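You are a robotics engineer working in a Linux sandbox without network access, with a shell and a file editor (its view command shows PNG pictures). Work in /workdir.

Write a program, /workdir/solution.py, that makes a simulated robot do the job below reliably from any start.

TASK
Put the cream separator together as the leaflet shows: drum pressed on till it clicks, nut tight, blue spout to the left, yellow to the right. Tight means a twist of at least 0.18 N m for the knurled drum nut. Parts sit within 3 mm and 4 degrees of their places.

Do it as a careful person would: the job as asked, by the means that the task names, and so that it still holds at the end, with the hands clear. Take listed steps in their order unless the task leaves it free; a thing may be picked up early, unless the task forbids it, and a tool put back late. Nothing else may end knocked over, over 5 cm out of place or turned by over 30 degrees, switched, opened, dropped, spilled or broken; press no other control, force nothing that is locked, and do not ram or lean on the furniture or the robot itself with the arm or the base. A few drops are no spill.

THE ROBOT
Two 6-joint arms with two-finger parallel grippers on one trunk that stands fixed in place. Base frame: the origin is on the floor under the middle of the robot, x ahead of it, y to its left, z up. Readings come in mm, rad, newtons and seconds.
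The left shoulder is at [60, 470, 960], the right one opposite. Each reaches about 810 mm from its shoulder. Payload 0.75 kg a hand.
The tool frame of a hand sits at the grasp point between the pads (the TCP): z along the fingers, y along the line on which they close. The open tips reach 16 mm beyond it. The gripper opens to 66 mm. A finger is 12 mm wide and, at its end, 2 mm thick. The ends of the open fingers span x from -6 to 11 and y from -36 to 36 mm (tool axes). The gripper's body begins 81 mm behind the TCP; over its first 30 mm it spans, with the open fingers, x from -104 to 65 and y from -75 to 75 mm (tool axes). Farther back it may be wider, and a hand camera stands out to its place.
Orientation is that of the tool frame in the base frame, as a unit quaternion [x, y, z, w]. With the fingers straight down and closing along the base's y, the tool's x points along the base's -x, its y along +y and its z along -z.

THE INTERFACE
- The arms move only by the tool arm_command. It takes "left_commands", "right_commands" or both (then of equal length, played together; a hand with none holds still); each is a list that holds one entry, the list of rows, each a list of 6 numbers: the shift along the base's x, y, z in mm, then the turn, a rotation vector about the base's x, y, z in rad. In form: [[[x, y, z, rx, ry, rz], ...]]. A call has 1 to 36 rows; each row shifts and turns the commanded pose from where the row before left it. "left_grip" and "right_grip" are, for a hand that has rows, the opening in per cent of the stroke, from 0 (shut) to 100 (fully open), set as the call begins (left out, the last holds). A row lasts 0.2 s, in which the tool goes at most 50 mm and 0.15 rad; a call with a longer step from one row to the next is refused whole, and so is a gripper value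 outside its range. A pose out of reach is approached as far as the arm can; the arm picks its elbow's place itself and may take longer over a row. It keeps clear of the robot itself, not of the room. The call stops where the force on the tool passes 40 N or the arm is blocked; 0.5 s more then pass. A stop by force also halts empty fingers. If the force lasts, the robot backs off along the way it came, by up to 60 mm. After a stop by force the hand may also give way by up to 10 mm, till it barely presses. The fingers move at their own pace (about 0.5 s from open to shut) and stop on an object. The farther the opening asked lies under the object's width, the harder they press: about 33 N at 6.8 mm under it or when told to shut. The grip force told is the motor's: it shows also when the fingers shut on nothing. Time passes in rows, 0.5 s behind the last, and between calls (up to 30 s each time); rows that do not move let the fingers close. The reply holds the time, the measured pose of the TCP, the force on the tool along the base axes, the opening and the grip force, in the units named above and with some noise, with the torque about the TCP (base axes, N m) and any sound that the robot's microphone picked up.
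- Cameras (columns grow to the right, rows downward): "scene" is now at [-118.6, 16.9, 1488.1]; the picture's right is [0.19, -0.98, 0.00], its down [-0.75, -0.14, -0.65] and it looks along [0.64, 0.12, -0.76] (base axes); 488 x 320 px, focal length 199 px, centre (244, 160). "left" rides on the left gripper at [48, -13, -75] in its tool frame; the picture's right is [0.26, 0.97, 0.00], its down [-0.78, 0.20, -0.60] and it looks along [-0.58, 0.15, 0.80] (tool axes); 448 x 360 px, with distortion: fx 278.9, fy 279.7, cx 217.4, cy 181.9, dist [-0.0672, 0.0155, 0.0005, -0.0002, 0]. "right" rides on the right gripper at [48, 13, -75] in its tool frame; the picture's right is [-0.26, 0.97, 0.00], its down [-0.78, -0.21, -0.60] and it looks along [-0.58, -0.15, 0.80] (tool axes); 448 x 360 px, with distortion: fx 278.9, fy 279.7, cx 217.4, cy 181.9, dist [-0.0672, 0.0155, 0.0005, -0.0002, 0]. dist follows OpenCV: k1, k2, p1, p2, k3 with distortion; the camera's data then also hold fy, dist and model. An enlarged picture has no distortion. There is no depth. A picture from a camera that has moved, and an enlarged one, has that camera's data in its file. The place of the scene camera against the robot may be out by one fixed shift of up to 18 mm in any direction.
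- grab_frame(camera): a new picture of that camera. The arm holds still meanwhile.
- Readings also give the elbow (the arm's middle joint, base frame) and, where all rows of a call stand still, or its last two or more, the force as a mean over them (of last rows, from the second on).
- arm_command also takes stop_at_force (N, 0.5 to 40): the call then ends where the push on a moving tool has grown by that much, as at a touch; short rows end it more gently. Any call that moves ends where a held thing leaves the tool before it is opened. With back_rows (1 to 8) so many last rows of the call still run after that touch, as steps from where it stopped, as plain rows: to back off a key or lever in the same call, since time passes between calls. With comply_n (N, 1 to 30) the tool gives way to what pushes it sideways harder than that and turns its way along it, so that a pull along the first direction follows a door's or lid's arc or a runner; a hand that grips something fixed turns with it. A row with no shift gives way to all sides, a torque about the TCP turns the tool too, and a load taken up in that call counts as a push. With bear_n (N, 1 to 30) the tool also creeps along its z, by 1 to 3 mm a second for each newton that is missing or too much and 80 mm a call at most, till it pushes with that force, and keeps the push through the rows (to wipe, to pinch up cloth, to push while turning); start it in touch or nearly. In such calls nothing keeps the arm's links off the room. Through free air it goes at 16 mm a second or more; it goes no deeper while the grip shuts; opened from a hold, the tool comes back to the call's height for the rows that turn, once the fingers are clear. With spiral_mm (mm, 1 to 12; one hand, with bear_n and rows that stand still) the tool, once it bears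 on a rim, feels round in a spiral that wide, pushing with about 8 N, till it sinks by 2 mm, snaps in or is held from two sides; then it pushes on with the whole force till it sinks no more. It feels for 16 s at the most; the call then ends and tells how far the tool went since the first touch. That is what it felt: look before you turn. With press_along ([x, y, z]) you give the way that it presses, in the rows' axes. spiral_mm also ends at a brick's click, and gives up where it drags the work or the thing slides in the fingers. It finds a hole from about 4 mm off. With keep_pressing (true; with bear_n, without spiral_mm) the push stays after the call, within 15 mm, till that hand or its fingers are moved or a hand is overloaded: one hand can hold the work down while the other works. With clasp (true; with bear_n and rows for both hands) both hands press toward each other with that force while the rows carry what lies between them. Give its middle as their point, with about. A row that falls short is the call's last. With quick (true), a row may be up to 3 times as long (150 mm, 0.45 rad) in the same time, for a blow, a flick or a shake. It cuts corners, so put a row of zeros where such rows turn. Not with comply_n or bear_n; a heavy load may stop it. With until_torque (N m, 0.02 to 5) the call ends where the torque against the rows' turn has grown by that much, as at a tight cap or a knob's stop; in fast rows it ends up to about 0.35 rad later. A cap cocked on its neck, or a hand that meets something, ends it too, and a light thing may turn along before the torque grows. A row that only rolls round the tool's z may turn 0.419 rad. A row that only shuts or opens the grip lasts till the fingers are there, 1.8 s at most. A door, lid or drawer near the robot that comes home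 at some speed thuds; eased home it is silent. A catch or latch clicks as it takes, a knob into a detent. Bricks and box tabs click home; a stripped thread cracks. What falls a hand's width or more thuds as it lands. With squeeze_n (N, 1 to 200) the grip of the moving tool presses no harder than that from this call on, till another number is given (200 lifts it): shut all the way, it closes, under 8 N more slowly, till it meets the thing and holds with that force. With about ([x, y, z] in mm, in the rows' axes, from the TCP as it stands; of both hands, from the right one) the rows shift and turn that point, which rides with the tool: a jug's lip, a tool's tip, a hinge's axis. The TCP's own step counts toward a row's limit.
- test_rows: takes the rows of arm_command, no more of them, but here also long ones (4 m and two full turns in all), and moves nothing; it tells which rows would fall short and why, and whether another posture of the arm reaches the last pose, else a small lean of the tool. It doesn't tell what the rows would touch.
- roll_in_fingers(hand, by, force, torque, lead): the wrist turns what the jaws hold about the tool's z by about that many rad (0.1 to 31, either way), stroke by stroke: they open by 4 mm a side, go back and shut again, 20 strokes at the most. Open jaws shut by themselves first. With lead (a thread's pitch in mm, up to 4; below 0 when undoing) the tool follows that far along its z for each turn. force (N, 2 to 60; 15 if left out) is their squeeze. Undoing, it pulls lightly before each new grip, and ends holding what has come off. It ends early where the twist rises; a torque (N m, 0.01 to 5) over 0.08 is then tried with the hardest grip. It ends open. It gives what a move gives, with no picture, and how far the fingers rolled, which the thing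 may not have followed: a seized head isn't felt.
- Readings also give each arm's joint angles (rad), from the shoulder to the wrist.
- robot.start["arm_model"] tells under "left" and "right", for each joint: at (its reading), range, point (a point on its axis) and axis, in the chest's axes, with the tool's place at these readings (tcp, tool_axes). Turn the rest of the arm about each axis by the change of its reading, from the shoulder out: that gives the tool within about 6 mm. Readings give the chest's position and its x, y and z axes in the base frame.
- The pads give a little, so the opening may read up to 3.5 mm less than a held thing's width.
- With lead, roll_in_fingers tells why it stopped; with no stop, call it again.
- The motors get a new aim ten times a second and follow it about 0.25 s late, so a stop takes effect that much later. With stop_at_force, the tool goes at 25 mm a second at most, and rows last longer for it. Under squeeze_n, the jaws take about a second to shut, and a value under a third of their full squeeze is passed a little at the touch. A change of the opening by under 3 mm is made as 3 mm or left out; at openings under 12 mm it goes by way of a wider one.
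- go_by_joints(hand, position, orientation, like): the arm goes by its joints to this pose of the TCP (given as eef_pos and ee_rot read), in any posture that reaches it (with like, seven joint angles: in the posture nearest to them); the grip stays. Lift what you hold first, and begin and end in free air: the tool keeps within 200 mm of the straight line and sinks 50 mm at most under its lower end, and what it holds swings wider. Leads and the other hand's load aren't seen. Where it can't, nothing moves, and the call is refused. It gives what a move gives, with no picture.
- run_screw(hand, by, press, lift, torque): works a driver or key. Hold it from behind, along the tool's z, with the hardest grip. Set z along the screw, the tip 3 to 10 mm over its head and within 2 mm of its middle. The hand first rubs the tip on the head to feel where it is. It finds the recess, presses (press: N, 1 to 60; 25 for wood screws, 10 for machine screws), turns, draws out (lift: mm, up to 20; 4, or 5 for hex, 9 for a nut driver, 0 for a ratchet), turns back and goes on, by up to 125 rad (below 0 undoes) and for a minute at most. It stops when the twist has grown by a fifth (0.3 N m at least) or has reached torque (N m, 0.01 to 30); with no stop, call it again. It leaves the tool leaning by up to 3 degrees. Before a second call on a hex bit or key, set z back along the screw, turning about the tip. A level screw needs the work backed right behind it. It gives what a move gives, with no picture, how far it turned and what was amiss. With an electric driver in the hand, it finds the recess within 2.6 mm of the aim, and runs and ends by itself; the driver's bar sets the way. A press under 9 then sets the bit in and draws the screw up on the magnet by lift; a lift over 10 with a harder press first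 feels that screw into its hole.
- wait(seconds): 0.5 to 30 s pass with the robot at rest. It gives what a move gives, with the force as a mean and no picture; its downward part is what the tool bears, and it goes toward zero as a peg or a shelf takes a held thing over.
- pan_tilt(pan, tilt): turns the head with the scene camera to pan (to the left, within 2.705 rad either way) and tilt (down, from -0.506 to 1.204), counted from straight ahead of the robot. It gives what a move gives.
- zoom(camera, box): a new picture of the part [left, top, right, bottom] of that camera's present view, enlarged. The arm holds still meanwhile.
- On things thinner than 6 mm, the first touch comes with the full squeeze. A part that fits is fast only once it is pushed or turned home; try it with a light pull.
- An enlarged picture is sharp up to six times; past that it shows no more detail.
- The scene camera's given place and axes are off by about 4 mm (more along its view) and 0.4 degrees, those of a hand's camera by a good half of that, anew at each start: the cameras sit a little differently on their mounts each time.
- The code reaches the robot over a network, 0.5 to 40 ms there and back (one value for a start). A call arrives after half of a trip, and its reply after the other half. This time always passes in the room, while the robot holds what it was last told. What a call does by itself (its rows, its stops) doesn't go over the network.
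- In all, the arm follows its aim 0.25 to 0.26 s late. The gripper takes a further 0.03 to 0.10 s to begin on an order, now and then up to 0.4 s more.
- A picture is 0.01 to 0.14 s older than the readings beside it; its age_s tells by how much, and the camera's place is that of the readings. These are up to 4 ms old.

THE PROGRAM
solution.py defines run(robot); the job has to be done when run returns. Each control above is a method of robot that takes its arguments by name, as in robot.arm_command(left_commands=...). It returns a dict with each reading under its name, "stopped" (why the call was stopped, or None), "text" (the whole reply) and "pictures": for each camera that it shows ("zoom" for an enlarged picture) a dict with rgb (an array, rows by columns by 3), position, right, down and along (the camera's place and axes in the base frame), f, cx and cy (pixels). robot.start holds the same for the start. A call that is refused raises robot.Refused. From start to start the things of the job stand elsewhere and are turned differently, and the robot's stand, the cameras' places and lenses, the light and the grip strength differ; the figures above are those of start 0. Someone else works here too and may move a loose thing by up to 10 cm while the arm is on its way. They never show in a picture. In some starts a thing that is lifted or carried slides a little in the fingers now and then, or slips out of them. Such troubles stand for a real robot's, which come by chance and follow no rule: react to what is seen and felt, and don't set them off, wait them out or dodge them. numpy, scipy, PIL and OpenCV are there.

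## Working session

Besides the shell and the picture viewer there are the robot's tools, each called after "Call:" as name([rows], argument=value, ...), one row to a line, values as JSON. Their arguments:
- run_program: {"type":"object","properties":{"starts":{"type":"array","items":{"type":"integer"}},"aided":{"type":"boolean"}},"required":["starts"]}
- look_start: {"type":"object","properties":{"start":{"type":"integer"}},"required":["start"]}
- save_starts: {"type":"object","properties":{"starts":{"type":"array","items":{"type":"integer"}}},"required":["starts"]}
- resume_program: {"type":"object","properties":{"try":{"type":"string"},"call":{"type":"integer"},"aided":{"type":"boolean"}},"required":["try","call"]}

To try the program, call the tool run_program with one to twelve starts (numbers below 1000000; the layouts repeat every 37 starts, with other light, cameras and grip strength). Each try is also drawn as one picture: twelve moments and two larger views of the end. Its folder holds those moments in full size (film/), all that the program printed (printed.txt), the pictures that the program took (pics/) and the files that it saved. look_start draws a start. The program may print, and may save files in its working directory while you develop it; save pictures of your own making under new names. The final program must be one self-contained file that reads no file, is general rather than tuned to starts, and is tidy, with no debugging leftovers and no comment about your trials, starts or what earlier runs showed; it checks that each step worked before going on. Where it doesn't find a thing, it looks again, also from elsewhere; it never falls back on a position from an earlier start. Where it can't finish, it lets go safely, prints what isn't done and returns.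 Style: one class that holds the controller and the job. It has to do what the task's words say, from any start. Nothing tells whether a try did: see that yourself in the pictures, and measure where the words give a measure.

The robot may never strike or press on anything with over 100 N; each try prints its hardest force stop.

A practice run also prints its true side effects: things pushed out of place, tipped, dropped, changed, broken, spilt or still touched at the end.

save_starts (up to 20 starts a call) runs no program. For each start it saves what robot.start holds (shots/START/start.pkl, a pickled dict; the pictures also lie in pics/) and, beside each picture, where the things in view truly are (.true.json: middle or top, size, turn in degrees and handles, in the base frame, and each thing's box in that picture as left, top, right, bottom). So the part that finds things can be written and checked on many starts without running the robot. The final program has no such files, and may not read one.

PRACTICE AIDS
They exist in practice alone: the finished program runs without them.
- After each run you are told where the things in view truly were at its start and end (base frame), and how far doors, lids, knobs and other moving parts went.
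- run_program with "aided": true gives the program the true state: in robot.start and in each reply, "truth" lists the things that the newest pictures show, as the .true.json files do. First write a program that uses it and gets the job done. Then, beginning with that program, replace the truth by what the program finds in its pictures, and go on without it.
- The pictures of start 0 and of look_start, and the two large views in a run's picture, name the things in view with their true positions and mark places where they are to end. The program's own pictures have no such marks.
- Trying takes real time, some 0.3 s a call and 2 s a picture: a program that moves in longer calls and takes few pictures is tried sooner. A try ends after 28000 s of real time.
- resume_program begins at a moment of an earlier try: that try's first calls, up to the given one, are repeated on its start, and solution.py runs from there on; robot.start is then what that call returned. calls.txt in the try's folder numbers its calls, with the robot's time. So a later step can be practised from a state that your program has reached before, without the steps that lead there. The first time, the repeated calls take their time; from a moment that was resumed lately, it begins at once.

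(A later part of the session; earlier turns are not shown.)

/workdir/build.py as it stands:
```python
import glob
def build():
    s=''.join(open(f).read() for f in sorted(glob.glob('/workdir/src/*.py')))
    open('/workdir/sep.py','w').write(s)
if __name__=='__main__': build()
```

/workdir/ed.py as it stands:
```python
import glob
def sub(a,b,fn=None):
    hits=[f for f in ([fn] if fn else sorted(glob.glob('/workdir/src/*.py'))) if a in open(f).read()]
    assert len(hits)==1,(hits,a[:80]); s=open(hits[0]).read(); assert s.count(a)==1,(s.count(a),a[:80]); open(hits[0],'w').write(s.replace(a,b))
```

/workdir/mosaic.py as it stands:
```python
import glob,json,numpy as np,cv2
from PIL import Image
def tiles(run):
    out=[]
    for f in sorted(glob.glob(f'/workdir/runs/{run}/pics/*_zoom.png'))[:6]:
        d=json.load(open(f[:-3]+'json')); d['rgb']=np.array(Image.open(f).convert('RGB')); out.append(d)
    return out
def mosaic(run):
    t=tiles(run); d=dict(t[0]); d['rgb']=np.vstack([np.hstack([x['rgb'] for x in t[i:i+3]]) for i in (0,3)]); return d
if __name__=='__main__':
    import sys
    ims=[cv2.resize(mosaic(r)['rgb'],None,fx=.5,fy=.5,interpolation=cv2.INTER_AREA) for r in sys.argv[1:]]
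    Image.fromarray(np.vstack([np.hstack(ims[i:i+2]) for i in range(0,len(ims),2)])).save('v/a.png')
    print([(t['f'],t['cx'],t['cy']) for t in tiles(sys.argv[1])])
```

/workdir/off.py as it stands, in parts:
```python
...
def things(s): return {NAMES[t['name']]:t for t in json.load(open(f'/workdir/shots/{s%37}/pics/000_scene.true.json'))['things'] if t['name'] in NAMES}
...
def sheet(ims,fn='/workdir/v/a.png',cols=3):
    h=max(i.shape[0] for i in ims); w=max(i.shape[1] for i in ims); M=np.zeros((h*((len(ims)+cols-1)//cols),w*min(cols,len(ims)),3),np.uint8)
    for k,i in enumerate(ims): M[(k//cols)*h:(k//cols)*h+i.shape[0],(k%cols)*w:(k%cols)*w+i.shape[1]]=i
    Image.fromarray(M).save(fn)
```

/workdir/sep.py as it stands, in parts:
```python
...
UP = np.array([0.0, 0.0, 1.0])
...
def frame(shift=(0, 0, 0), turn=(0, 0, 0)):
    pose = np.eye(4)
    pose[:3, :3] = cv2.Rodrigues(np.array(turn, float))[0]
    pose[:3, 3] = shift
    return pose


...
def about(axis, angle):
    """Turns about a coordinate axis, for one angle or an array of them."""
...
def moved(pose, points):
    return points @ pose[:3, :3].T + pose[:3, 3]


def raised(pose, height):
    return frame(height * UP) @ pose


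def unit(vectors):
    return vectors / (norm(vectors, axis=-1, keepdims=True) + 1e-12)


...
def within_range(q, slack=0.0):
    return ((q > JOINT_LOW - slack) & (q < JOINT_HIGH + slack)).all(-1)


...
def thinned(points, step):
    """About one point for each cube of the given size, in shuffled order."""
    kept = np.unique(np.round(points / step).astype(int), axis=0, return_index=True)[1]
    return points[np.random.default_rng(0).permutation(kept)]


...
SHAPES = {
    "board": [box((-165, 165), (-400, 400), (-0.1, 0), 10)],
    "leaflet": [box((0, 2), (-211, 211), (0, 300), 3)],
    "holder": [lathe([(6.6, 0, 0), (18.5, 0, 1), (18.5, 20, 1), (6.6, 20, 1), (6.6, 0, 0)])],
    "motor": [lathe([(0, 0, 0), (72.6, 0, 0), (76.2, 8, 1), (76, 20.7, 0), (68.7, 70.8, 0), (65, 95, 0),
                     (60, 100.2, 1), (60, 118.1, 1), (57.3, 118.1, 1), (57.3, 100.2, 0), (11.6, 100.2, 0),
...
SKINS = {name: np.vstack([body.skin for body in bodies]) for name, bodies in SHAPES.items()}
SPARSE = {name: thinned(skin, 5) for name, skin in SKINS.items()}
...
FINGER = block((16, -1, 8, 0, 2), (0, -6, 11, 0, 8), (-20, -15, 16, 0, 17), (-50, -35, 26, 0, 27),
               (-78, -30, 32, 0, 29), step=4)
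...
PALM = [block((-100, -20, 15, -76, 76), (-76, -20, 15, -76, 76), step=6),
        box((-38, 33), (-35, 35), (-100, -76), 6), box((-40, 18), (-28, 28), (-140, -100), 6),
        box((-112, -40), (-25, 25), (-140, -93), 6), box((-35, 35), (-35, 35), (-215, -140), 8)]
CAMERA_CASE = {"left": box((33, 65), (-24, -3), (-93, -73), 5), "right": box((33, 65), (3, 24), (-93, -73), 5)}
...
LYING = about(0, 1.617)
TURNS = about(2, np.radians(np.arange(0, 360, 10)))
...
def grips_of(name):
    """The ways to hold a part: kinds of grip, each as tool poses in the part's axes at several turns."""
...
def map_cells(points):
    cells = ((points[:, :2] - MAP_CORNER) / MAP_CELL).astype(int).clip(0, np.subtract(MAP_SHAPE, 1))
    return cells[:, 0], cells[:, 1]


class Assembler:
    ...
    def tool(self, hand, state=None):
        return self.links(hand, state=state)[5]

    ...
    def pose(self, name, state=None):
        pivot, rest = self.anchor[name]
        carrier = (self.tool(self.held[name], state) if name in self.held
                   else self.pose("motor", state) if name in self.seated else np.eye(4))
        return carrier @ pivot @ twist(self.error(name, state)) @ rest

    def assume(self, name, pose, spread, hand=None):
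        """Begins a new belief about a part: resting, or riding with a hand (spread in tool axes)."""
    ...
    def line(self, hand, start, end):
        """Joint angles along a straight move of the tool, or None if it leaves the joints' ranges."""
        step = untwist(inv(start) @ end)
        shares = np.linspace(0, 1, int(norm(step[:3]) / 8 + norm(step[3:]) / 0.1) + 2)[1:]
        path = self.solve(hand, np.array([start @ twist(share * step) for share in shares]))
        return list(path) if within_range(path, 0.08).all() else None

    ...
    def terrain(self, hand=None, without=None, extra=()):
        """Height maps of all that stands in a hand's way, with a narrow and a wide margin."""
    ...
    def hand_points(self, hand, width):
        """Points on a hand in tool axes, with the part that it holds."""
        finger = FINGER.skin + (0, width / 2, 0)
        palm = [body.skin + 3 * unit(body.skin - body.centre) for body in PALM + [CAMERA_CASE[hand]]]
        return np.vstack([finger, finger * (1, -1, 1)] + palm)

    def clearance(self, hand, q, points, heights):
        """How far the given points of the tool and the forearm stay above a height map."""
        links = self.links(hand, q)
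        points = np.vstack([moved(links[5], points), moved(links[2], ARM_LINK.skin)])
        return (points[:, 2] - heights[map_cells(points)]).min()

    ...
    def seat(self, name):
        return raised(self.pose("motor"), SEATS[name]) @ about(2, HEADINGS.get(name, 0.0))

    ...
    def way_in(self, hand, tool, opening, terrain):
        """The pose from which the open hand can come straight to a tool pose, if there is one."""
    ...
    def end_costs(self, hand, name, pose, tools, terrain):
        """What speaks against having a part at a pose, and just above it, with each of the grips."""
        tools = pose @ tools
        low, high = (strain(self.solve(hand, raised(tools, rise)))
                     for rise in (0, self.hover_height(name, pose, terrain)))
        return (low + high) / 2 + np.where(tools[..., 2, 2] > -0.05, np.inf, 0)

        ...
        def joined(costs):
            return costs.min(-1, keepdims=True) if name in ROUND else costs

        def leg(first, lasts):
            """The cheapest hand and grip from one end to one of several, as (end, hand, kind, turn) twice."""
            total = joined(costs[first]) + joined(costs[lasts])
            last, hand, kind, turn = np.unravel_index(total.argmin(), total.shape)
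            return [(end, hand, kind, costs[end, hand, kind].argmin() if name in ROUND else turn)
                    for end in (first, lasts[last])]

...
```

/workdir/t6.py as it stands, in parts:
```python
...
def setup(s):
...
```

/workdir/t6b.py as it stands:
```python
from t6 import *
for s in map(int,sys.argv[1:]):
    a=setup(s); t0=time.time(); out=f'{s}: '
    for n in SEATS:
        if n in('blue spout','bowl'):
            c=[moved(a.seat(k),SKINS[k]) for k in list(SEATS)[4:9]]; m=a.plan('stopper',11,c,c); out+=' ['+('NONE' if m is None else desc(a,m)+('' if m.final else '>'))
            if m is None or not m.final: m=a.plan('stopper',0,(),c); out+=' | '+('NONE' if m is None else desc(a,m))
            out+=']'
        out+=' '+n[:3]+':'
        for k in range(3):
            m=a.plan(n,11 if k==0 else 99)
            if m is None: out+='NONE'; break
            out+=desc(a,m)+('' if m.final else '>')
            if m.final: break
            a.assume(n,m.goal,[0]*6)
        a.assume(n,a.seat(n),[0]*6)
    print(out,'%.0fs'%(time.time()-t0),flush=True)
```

```bash
cd /workdir; python - <<'EOF'
from ed import sub
sub('''ROUND = [name''','''DENSE = {name: thinned(skin, 2.5) for name, skin in SKINS.items()}
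ROUND = [name''')
sub('''def outline(body, eye, step):''','''def touches(hand, tool, opening, points):
    """Whether a hand comes too close to any of the points."""
    local = moved(inv(tool), points)
    beside = np.c_[local[:, 0], abs(local[:, 1]) - opening / 2, local[:, 2]]
    tests = [(FINGER, beside, 2.0)] + [(body, local, 5.0) for body in PALM + [CAMERA_CASE[hand]]]
    return any((body.planes[:, :3] @ spots.T + body.planes[:, 3:]).max(0).min() < margin
               for body, spots, margin in tests)


def outline(body, eye, step):''')
sub('''    def way_in(self, hand, tool, opening, terrain):
        """The pose from which the open hand can come straight to a tool pose, if there is one."""
        points = self.hand_points(hand, opening)
        there = moved(tool, points)
        if (there[:, 2] < terrain.narrow[map_cells(there)]).any():
            return None
        for upward in (0, 0.6, 3):
            outside = frame(45 * unit(upward * UP - tool[:3, 2])) @ tool
            path = self.line(hand, tool, outside)
            if (path is not None and within_range(path[-1])
                    and all(self.clearance(hand, q, points, terrain.narrow) > 0 for q in path)):
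                return outside
        return None
''','''    def way_in(self, hand, tool, kind, terrain, part):
        """The pose from which the open hand can come straight to a grip on a part's points, if there is one."""
        points = self.hand_points(hand, kind.opening)
        there = moved(tool, points)
        if ((there[:, 2] < terrain.narrow[map_cells(there)]).any()
                or touches(hand, tool, kind.opening if kind.wall else kind.width + 6, part)):
            return None
        for upward in (0, 0.6, 3):
            away = unit(upward * UP - tool[:3, 2])
            path = self.line(hand, tool, frame(45 * away) @ tool)
            if (path is not None and within_range(path[-1])
                    and all(self.clearance(hand, q, points, terrain.narrow) > 0 for q in path)
                    and not any(touches(hand, frame(way * away) @ tool, kind.opening, part) for way in range(0, 46, 9))):
                return frame(45 * away) @ tool
        return None
''')
sub('''        bare, later = (self.terrain(without=name, extra=extra) for extra in (before, after))
        maps = [self.terrain(extra=before)] + [later] * len(goals)
''','''        first, later = (self.terrain(without=name, extra=extra) for extra in (before, after))
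''')
sub('''maps[i] if i else bare)''','''later if i else first)''')
sub('''            if entry not in sound and self.way_in(hands[hand], ends[end][0] @ tools[kind, turn],
                                                  kinds[kind].opening, maps[end]) is None:
''','''            pose = ends[end][0]
            if entry not in sound and self.way_in(hands[hand], pose @ tools[kind, turn], kinds[kind],
                                                  later if end else first, moved(pose, DENSE[name])) is None:
''')
sub('''                ends, maps = ends + more, maps + [later] * len(more)
''','''                ends += more
''')
sub('''        def leg(first, lasts):
            """The cheapest hand and grip from one end to one of several, as (end, hand, kind, turn) twice."""
            total = joined(costs[first]) + joined(costs[lasts])''','''        def leg(origin, lasts):
            """The cheapest hand and grip from one end to one of several, as (end, hand, kind, turn) twice."""
            total = joined(costs[origin]) + joined(costs[lasts])''')
sub('for end in (first, lasts[last])]','for end in (origin, lasts[last])]')
sub('''        if name == "stopper":
            attitudes = TURNS[::3] @ LYING
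        else:
            attitudes = TURNS[:1] if name in ROUND else TURNS[::3]
        foot = SPARSE[name][SPARSE[name][:, 2] < 3] if name != "stopper" else SPARSE[name]
''','''        attitudes = TURNS[:1] if name in ROUND else TURNS[:18:2] if name == "stopper" else TURNS[::3]
        foot = SPARSE[name][SPARSE[name][:, 2] < 1]
''')
sub('''                pose = raised(pose, -moved(attitude, SPARSE[name])[:, 2].min())
''','')
sub('''                pose = frame(board + (x, y, 0) - moved(attitude, SHAPES[name][0].centre) * (1, 1, 0)) @ attitude
''','''                pose = frame(board + (x, y, 0)) @ attitude
''')
sub('''        outside = self.way_in(hand, self.pose(name) @ move.tool, kind.opening, self.terrain())
''','''        outside = self.way_out(move, self.pose(name) @ move.tool)
''')
sub('''        outside = self.way_in(hand, self.tool(hand), move.kind.opening, self.terrain())
''','''        outside = self.way_out(move, self.tool(hand))
''')
sub('''    def pick(self, move):''','''    def way_out(self, move, tool):
        return self.way_in(move.hand, tool, move.kind, self.terrain(without=move.name),
                           moved(self.pose(move.name), DENSE[move.name]))

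    def pick(self, move):''')
sub('''         "blue spout": [(58.4, 3.2, 19, 14, 32, 0)],
         "yellow spout": [(0, 49.8, 64, 12.5, 22.4, 0), (58.4, 3.2, 19, 14, 32, 0.5)],
         "chamber": [(0, 53, 65, 14, 24, 0.5), (58.4, 3.2, 19, 20, 42, 0)],
         "float": [(0, 43, 55, 7, 16, 0), (0, 8, 22, 19.7, 23, 3)], "bowl": [(90.1, 3.8, 24, 56, 84, 0)]}
DROPS = {"float": 5.5} ''','''         "blue spout": [(58.5, 3, 22, 15, 32, 0)],
         "yellow spout": [(0, 50.2, 65, 13, 22.2, 0), (58.5, 3, 24, 15, 32, 0.5)],
         "chamber": [(58.6, 3, 26, 22, 42.3, 0)],
         "float": [(0, 43.2, 55, 8.5, 16.5, 0), (0, 8, 22, 20.6, 23.5, 6)], "bowl": [(90, 3.8, 30, 57, 83.5, 0)]}
DROPS = {"float": 6.5} ''')
EOF
export OMP_NUM_THREADS=1; python build.py; (python t6b.py $(seq 0 2 36) > v/p0.txt 2>&1 &  python t6b.py $(seq 1 2 36) > v/p1.txt 2>&1; wait); sort -n v/p0.txt v/p1.txt | sed 's/dru:.*nut:[^ ]*//'
```

```text
0:   [NONE | L44/45c14] blu:R4/0c9>L4/38c1 yel:R4/45c3 cha:L4/38c2 flo:L43/38c2 [NONE | NONE] bow:L5/38c1 sto:NONE 3s
1:   [NONE | NONE] blu:R4/0c1 yel:R50/8c0 cha:R4/8c0 flo:L43/0c8>R43/15c0 [NONE | NONE] bow:L4/15c8>R4/8c0 sto:NONE 3s
2:   [NONE | NONE] blu:R4/0c9>R4/23c0 yel:R50/30c2 cha:R4/38c1 flo:L43/38c2 [NONE | NONE] bow:L5/38c1 sto:NONE 3s
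3:   [L12/45c12> | L12/45c12] blu:R4/8c1 yel:R4/0c1 cha:R4/30c0 flo:L43/45c3 [L12/45c12> | L12/45c12] bow:L5/45c3 sto:L12/75c5 2s
4:   [NONE | L44/45c13] blu:R4/0c9>R4/23c0 yel:R50/30c2 cha:R4/38c1 flo:L43/38c2 [NONE | L44/45c13] bow:L5/38c2 sto:NONE 3s
5:   [NONE | NONE] blu:R4/30c3 yel:R4/15c2 cha:R4/23c0 flo:L43/0c8>R43/23c0 [NONE | NONE] bow:L4/0c8>R4/23c0 sto:NONE 3s
6:   [L12/45c13> | L12/45c13] blu:R4/0c9>R4/23c1 yel:R50/30c2 cha:R4/38c1 flo:L43/0c8>R43/30c0 [L12/45c13> | L12/45c13] bow:L4/8c9>R4/30c1 sto:L12/45c13>R12/68c3 3s
7:   [NONE | L12/45c12] blu:R4/30c3 yel:R50/23c1 cha:R4/23c0 flo:L43/0c8>R43/23c0 [NONE | NONE] bow:L4/0c8>R4/23c0 sto:NONE 3s
8:   [NONE | L12/23c11] blu:R4/0c9>R4/23c0 yel:R4/23c2 cha:R4/38c1 flo:L43/38c2 [NONE | NONE] bow:L5/38c2 sto:NONE 3s
9:   [L12/68c5] blu:R4/23c2 yel:R4/23c2 cha:R4/38c1 flo:L43/38c2 [L12/68c5] bow:L5/38c2 sto:L12/68c5 1s
10:   [R9/60c18> | R12/23c11] blu:R4/0c9>R4/23c0 yel:R50/30c2 cha:R4/30c1 flo:L43/38c2 [R9/68c17> | R9/68c17] bow:L5/38c2 sto:R9/68c17>R44/60c3 3s
11:   [NONE | L44/30c12] blu:R4/0c9>R4/23c0 yel:R50/30c1 cha:R4/38c1 flo:L43/38c2 [NONE | L44/30c12] bow:L5/38c2 sto:NONE 3s
12:   [NONE | L44/23c11] blu:R4/0c9>R4/23c0 yel:R50/30c2 cha:R4/38c1 flo:L43/38c2 [NONE | NONE] bow:L5/38c2 sto:L9/68c17>R12/60c3 3s
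13:   [NONE | L44/23c12] blu:R4/0c9>R4/23c0 yel:R50/30c2 cha:R4/38c1 flo:L43/38c2 [NONE | NONE] bow:L5/38c1 sto:NONE 3s
14:   [NONE | NONE] blu:R4/0c9>R4/23c0 yel:R50/30c2 cha:R4/38c1 flo:L43/38c2 [NONE | NONE] bow:L5/38c1 sto:NONE 3s
15:   [NONE | L12/45c13] blu:R4/0c9>R4/23c0 yel:R50/30c2 cha:R4/30c0 flo:L43/38c2 [NONE | NONE] bow:L5/38c1 sto:NONE 3s
16:   [NONE | NONE] blu:R4/0c9>L4/23c1 yel:R50/0c9>L50/30c0 cha:L4/23c1 flo:L43/30c1 [NONE | NONE] bow:L4/30c1 sto:NONE 3s
17:   [NONE | NONE] blu:R4/0c8>L4/8c0 yel:L4/45c2 cha:L4/15c0 flo:L43/23c1 [NONE | NONE] bow:L4/23c0 sto:NONE 3s
18:   [L12/68c4] blu:R4/0c9>R4/23c0 yel:R50/30c2 cha:R4/38c1 flo:L43/38c2 [L12/68c4] bow:L5/38c1 sto:L12/68c4 1s
19:   [L12/23c11> | L12/23c11] blu:R4/8c8>L4/23c0 yel:R50/0c9>L50/30c0 cha:L4/23c1 flo:L43/30c1 [L12/23c11> | L12/23c11] bow:L4/30c1 sto:L12/23c11>L44/52c3 3s
20:   [L44/68c16] blu:R4/15c10>R4/45c2 yel:R4/45c4 cha:L4/0c10>R4/45c2 flo:L43/0c10>R43/45c2 [L44/68c16] bow:L4/8c10>R5/45c2 sto:L44/68c16 5s
21:   [L44/30c13> | L44/38c12] blu:R4/0c9>R4/23c0 yel:R50/30c2 cha:R4/38c1 flo:L43/38c2 [L44/30c13> | L44/38c12] bow:L5/38c2 sto:L44/30c13>R12/60c3 3s
22:   [NONE | NONE] blu:R4/0c9>L4/23c0 yel:R50/38c3 cha:L4/23c1 flo:L43/30c2 [NONE | NONE] bow:L4/30c1 sto:NONE 3s
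23:   [L44/45c12> | L44/45c12] blu:R4/0c9>R4/23c0 yel:R4/23c2 cha:R4/38c1 flo:L43/38c2 [L44/38c12> | L44/38c12] bow:L5/38c1 sto:L44/75c8 2s
24:   [L12/52c5] blu:R4/0c9>L4/23c0 yel:R4/30c3 cha:L4/23c1 flo:L43/30c2 [L12/52c5] bow:L4/30c1 sto:L12/52c5 1s
25:   [NONE | NONE] blu:R4/0c1 yel:R50/8c0 cha:R4/8c0 flo:R43/38c1 [R44/40-52c3] bow:L4/0c8>R4/23c0 sto:R44/40-52c3 2s
26:   [L44/45c12> | L44/45c12] blu:R4/0c9>R4/23c0 yel:R4/23c2 cha:R4/38c1 flo:L43/38c2 [L44/38c12> | L44/38c12] bow:L5/38c2 sto:L44/75c6 2s
27:   [L12/68c5] blu:R4/0c9>R4/23c0 yel:R50/30c2 cha:L4/38c2 flo:L43/38c2 [L12/68c5] bow:L5/38c2 sto:L12/68c5 1s
28:   [NONE | L44/30c11] blu:R4/0c9>R4/23c0 yel:R50/30c2 cha:R4/30c0 flo:L43/0c8>R43/30c0 [NONE | NONE] bow:L4/0c9>R4/30c1 sto:NONE 3s
29:   [L44/30c10> | L44/30c10] blu:R4/0c1 yel:R4/0c1 cha:R4/15c0 flo:L43/38c2 [L44/23c10> | L44/23c10] bow:L5/38c2 sto:L44/23c10>R12/38c1 2s
30:   [NONE | R12/60c13] blu:R4/0c1 yel:R50/8c0 cha:R4/8c0 flo:L43/0c8>R43/15c0 [NONE | NONE] bow:L4/8c8>R4/8c0 sto:NONE 3s
31:   [NONE | R12/38c12] blu:R4/0c9>R4/23c0 yel:R50/30c1 cha:R4/38c1 flo:L43/38c2 [R9/68c16> | R9/68c16] bow:L5/38c1 sto:R9/68c16>R12/60c3 3s
32:   [L44/52c3] blu:R4/0c9>L4/23c0 yel:R50/38c2 cha:L4/23c1 flo:L43/30c2 [L44/52c3] bow:L4/30c1 sto:L44/60c3 1s
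33:   [L44/52c14> | L44/52c14] blu:R4/0c9>R4/23c1 yel:R50/30c2 cha:R4/38c1 flo:L43/0c8>R43/30c0 [L44/52c14> | L44/52c14] bow:L4/0c9>R4/30c1 sto:L44/52c14>R44/52c2 3s
34:   [NONE | NONE] blu:R4/8c1 yel:R4/0c1 cha:R4/30c0 flo:L43/45c3 [NONE | NONE] bow:L5/45c2 sto:NONE 2s
35:   [NONE | NONE] blu:R4/8c1 yel:R4/8c1 cha:R4/23c0 flo:L43/45c3 [NONE | NONE] bow:L5/45c3 sto:NONE 2s
36:   [L12/68c5] blu:R4/0c9>R4/23c0 yel:R50/30c2 cha:R4/38c1 flo:L43/38c2 [L12/68c5] bow:L5/38c2 sto:L12/68c5 1s
```

```bash
cd /workdir; cat > t8.py <<'EOF'
from t6 import *
n='stopper'
for s in map(int,sys.argv[1:]):
    a=setup(s)
    for k in list(SEATS)[:4]: a.assume(k,a.seat(k),[0]*6)
    kinds=grips_of(n); tools=np.array([k.tools for k in kinds]); P=a.pose(n); c=moved(P,np.array([0,0,52.]))
    print(s,'at',c.round(),'rel',(c-a.pose('motor')[:3,3]).round()[:2],'axis',P[:3,2].round(1),'d',[int(norm(c[:2]-SHOULDERS[h][:2])) for h in SIDE],'bowl',(a.pose('bowl')[:2,3]-c[:2]).round())
    T=a.terrain(without=n)
    for h in SIDE:
        o=[]; fin=0
        for sl in ((0,20,-20,40,-40) if P[2,2]>.9 else (0,)):
            Q=P@about(2,np.radians(sl)); c=a.end_costs(h,n,Q,tools,T); fin+=np.isfinite(c).sum()
            for i,j in zip(*np.nonzero(np.isfinite(c))):
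                if a.way_in(h,Q@tools[i,j],kinds[i],T,moved(Q,DENSE[n])) is not None: o.append((c[i,j],f"{sl}:{kinds[i].width}@{kinds[i].contact[2]}/{np.degrees(np.arccos(-tools[i,j][2,2])):.0f}c{c[i,j]:.1f}"))
        if fin: print('   ',h,fin,len(o),[x[1] for x in sorted(o)[:7]])
EOF
python t8.py 0 1 2 5 7 14 15 16 17 22 25 30 34 35
```

```text
0 at [695. 107. 802.] rel [130.  82.] axis [0. 0. 1.] d [731, 857] bowl [-115.  216.]
    left 94 15 ['0:44@96/45c0.6', '0:44@96/52c0.8', '-20:44@96/52c0.8', '0:44@96/52c0.8', '0:44@96/45c0.9', '-20:9@45/52c0.9', '-20:44@96/52c0.9']
1 at [507. -34. 766.] rel [-8. 91.] axis [ 0.6 -0.8 -0. ] d [673, 623] bowl [120. 188.]
    left 20 1 ['0:9@45/120c0.4']
    right 20 0 []
2 at [628. -70. 810.] rel [113. -45.] axis [0. 0. 1.] d [783, 694] bowl [-27. 356.]
    left 3 0 []
    right 207 31 ['20:44@96/45c0.3', '20:44@96/45c0.3', '-20:44@96/38c0.4', '20:44@96/38c0.6', '20:44@96/52c0.7', '20:44@96/52c0.7', '20:44@96/38c0.7']
5 at [672.   0. 810.] rel [107. 125.] axis [0. 0. 1.] d [771, 771] bowl [-92. 173.]
    left 1 1 ['-20:44@96/60c1.9']
    right 11 0 []
7 at [597. -11. 810.] rel [ 32. 114.] axis [0. 0. 1.] d [720, 706] bowl [-17. 184.]
    left 181 79 ['0:12@96/45c0.1', '0:12@96/45c0.1', '0:9@70/45c0.2', '0:12@96/45c0.2', '-20:12@96/45c0.2', '0:9@45/45c0.3', '0:9@70/45c0.3']
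    right 227 16 ['40:12@96/52c0.9', '40:12@96/52c1.0', '40:12@96/60c1.1', '40:12@96/60c1.1', '40:12@96/60c1.1', '40:12@96/60c1.2', '40:12@96/52c1.3']
14 at [652.  38. 802.] rel [137.  63.] axis [0. 0. 1.] d [732, 780] bowl [-15. 179.]
    left 112 17 ['-40:12@96/45c0.3', '-40:12@96/45c0.4', '-40:12@96/52c0.6', '-40:12@96/52c0.6', '40:44@96/45c0.7', '20:44@96/52c0.7', '40:44@96/52c0.8']
    right 5 0 []
15 at [641.  48. 802.] rel [126.  73.] axis [0. 0. 1.] d [718, 778] bowl [-65. 196.]
    left 196 43 ['-20:12@96/45c0.1', '-20:12@96/45c0.2', '-20:12@96/45c0.2', '-40:12@96/45c0.2', '-40:12@96/45c0.2', '-20:9@70/45c0.2', '-20:12@96/45c0.2']
    right 2 0 []
16 at [670.  -4. 810.] rel [105. -79.] axis [0. 0. 1.] d [772, 767] bowl [-85. 391.]
    left 1 0 []
    right 18 16 ['-40:12@96/52c1.2', '-20:12@96/60c1.3', '-20:12@96/60c1.5', '-40:12@96/52c1.6', '-40:12@96/60c1.7', '-40:12@96/60c1.7', '-40:12@96/60c1.7']
17 at [697. 270. 758.] rel [182. 195.] axis [-0.9 -0.4 -0. ] d [667, 976] bowl [-72.  91.]
    left 27 0 []
22 at [652.  24. 802.] rel [137.  -1.] axis [0. 0. 1.] d [741, 771] bowl [-42. 318.]
    left 84 9 ['40:12@96/52c0.6', '40:12@96/52c0.7', '40:12@96/60c1.1', '40:12@96/52c1.1', '40:12@96/60c1.1', '40:12@96/60c1.2', '40:12@96/60c1.2']
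    right 4 0 []
25 at [475.  44. 766.] rel [-40. 169.] axis [-1.   0.1 -0. ] d [595, 660] bowl [ 55. 129.]
    left 64 3 ['0:9@45/75c0.8', '0:9@45/83c0.9', '0:9@70/98c2.4']
    right 14 0 []
30 at [641.  13. 802.] rel [126. 138.] axis [0. 0. 1.] d [739, 755] bowl [-27. 149.]
    left 92 21 ['-40:12@96/52c0.6', '-40:12@96/52c0.6', '-40:12@96/52c0.7', '40:44@96/52c0.7', '20:44@96/52c0.7', '40:44@96/52c0.7', '-40:12@96/52c0.8']
    right 28 4 ['20:12@96/52c1.2', '0:12@96/60c1.2', '0:12@96/60c1.4', '20:12@96/52c1.5']
34 at [642. -44. 802.] rel [127.  31.] axis [0. 0. 1.] d [776, 721] bowl [-91. 204.]
    left 5 2 ['-20:12@96/60c1.7', '-20:12@96/60c1.8']
    right 170 0 []
35 at [637. -83. 802.] rel [122.  -8.] axis [0. 0. 1.] d [799, 694] bowl [-107.  306.]
    right 254 21 ['-20:12@96/45c0.7', '-20:12@96/45c0.8', '-20:12@96/52c0.8', '-20:12@96/52c0.8', '-20:12@96/52c0.8', '-20:12@96/52c0.8', '-20:12@96/45c1.0']
```

```bash
cd /workdir; python - <<'EOF'
from off import *
for s in (1,17,25,14):
    t=things(s); print(s,t['stopper'],t['motor']['centre'])
EOF
ls runs/013_start1/ runs/013_start1/ov | head -50; grep -h stopper runs/013_start{1,17,25,14}/log.txt
```

```text
1 {'name': 'milk stopper', 'centre': [502.0, -28.0, 774.0], 'size': [44.0, 20.0, 104.0], 'yaw': 36.0, 'tilt': 80, 'foot_top_z': [743.0, 804.0], 'box': [223, 172, 237, 185]} [515.0, -125.0, 820.0]
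17 {'name': 'milk stopper', 'centre': [704.0, 273.0, 759.0], 'size': [44.0, 20.0, 104.0], 'yaw': -68.0, 'tilt': 93, 'foot_top_z': [746.0, 771.0], 'box': [211, 133, 218, 147]} [515.0, 75.0, 820.0]
25 {'name': 'milk stopper', 'centre': [483.0, 43.0, 767.0], 'size': [44.0, 20.0, 104.0], 'yaw': -94.0, 'tilt': 93, 'foot_top_z': [754.0, 779.0], 'box': [216, 154, 220, 169]} [515.0, -125.0, 820.0]
14 {'name': 'milk stopper', 'centre': [652.0, 38.0, 802.0], 'size': [44.0, 20.0, 104.0], 'yaw': -167.0, 'tilt': 0, 'foot_top_z': [750.0, 854.0], 'box': [209, 145, 214, 164]} [515.0, -25.0, 820.0]
runs/013_start1/:
calls.txt
film
film.png
pics
printed.txt
solution.pyls: cannot access 'runs/013_start1/ov': No such file or directory
grep: runs/013_start1/log.txt: No such file or directory
grep: runs/013_start17/log.txt: No such file or directory
grep: runs/013_start25/log.txt: No such file or directory
grep: runs/013_start14/log.txt: No such file or directory
```

```bash
cd /workdir; cat t4.py mosaic.py; ls runs/013_start1/pics; python - <<'EOF'
from off import *
import glob
ims=[]
for s in (1,25,17,14):
    fs=sorted(glob.glob(f'runs/013_start{s}/pics/*zoom*.png'))
    T=[np.array(Image.open(f))[...,:3] for f in fs[:6]]
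    M=np.vstack([np.hstack(T[:3]),np.hstack(T[3:6])]); ims.append(M[150:500,350:1150])
sheet(ims,cols=2)
EOF
```

```text
from off import *
ims=[]
for s in map(int,sys.argv[1:]):
    a=fake(s); pic=picture('scene',mosaic(f'013_start{s}')); th=things(s); t0=time.time(); I=[np.eye(4)]
    e=a.find('motor',[pic],I,np.array([380,-300.]),np.array([720,300.])); m=a.pose('motor')[:2,3]
    a.cov[:]=fake(s).cov; a.state[:6]=0; M=frame((*m,758)); a.assume('motor',M,[0]*6); a.assume('board',M@frame((-50,0,0)),[2,2,0,0,0,0]); a.assume('holder',M@frame((40,145,0)),[2,2,0,0,0,0])
    v=a.fit([pic],['motor','board','holder']); b=a.pose('board')[:2,3]; off=true_pose('motor',th['motor'])[:3,3]-a.pose('motor')[:3,3]
    out=f'{s} mot{e:.1f} {[round(float(x.quality),2) for x in v]} {(a.pose("holder")-M)[:2,3]}'
    for n in ('leaflet','bowl','yellow spout','blue spout','chamber','drum','cover','cone','float','nut','stopper'):
        lo,hi=b-(215,530),b+(310,530); att=I
        if n=='leaflet': att=about(2,np.radians(np.arange(-24,25,3)))@about(1,.53); lo,hi=b+(220,-500),b+(440,200)
        if n=='stopper': att=about(2,np.radians(np.arange(0,180,20)))
        t=time.time(); e=a.find(n,[pic],att,lo,hi)
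        if n=='stopper' and e<2:
            e=a.find(n,[pic],[about(2,y)@about(0,1.62)@about(2,r) for y in np.radians(np.arange(0,360,15)) for r in (0,1.05,2.1)],lo,hi)
        out+=f' {n[:3]}{e:.1f}'
        if e and n in th:
            X=moved(a.pose(n),SKINS[n]); L=SKINS[n]; c=moved(a.pose(n),(L.max(0)+L.min(0))/2); err=norm(c+off-th[n]['centre']); dt=np.degrees(lean(a.pose(n)))-th[n]['tilt']
            dy=(np.degrees(untwist(a.pose(n))[5])-th[n]['yaw']+90)%180-90 if n not in ROUND else 0
            if err>2 or abs(dt)>2 or abs(dy)>2: out+=f'(!{err:.1f},{dt:.0f},{dy:.0f})'
    print(out,'%.0fs %.0fs'%(time.time()-t0,time.time()-t)); ims.append(cv2.resize(overlay(a,pic),None,fx=.5,fy=.5,interpolation=cv2.INTER_AREA))
sheet(ims,cols=2)
import glob,json,numpy as np,cv2
from PIL import Image
def tiles(run):
    out=[]
    for f in sorted(glob.glob(f'/workdir/runs/{run}/pics/*_zoom.png'))[:6]:
        d=json.load(open(f[:-3]+'json')); d['rgb']=np.array(Image.open(f).convert('RGB')); out.append(d)
    return out
def mosaic(run):
    t=tiles(run); d=dict(t[0]); d['rgb']=np.vstack([np.hstack([x['rgb'] for x in t[i:i+3]]) for i in (0,3)]); return d
if __name__=='__main__':
    import sys
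    ims=[cv2.resize(mosaic(r)['rgb'],None,fx=.5,fy=.5,interpolation=cv2.INTER_AREA) for r in sys.argv[1:]]
    Image.fromarray(np.vstack([np.hstack(ims[i:i+2]) for i in range(0,len(ims),2)])).save('v/a.png')
    print([(t['f'],t['cx'],t['cy']) for t in tiles(sys.argv[1])])
000_left.json
000_left.png
000_right.json
000_right.png
000_scene.json
000_scene.png
005_scene.json
005_scene.png
006_zoom.json
006_zoom.png
007_zoom.json
007_zoom.png
008_zoom.json
008_zoom.png
009_zoom.json
009_zoom.png
010_zoom.json
010_zoom.png
011_zoom.json
011_zoom.png
```

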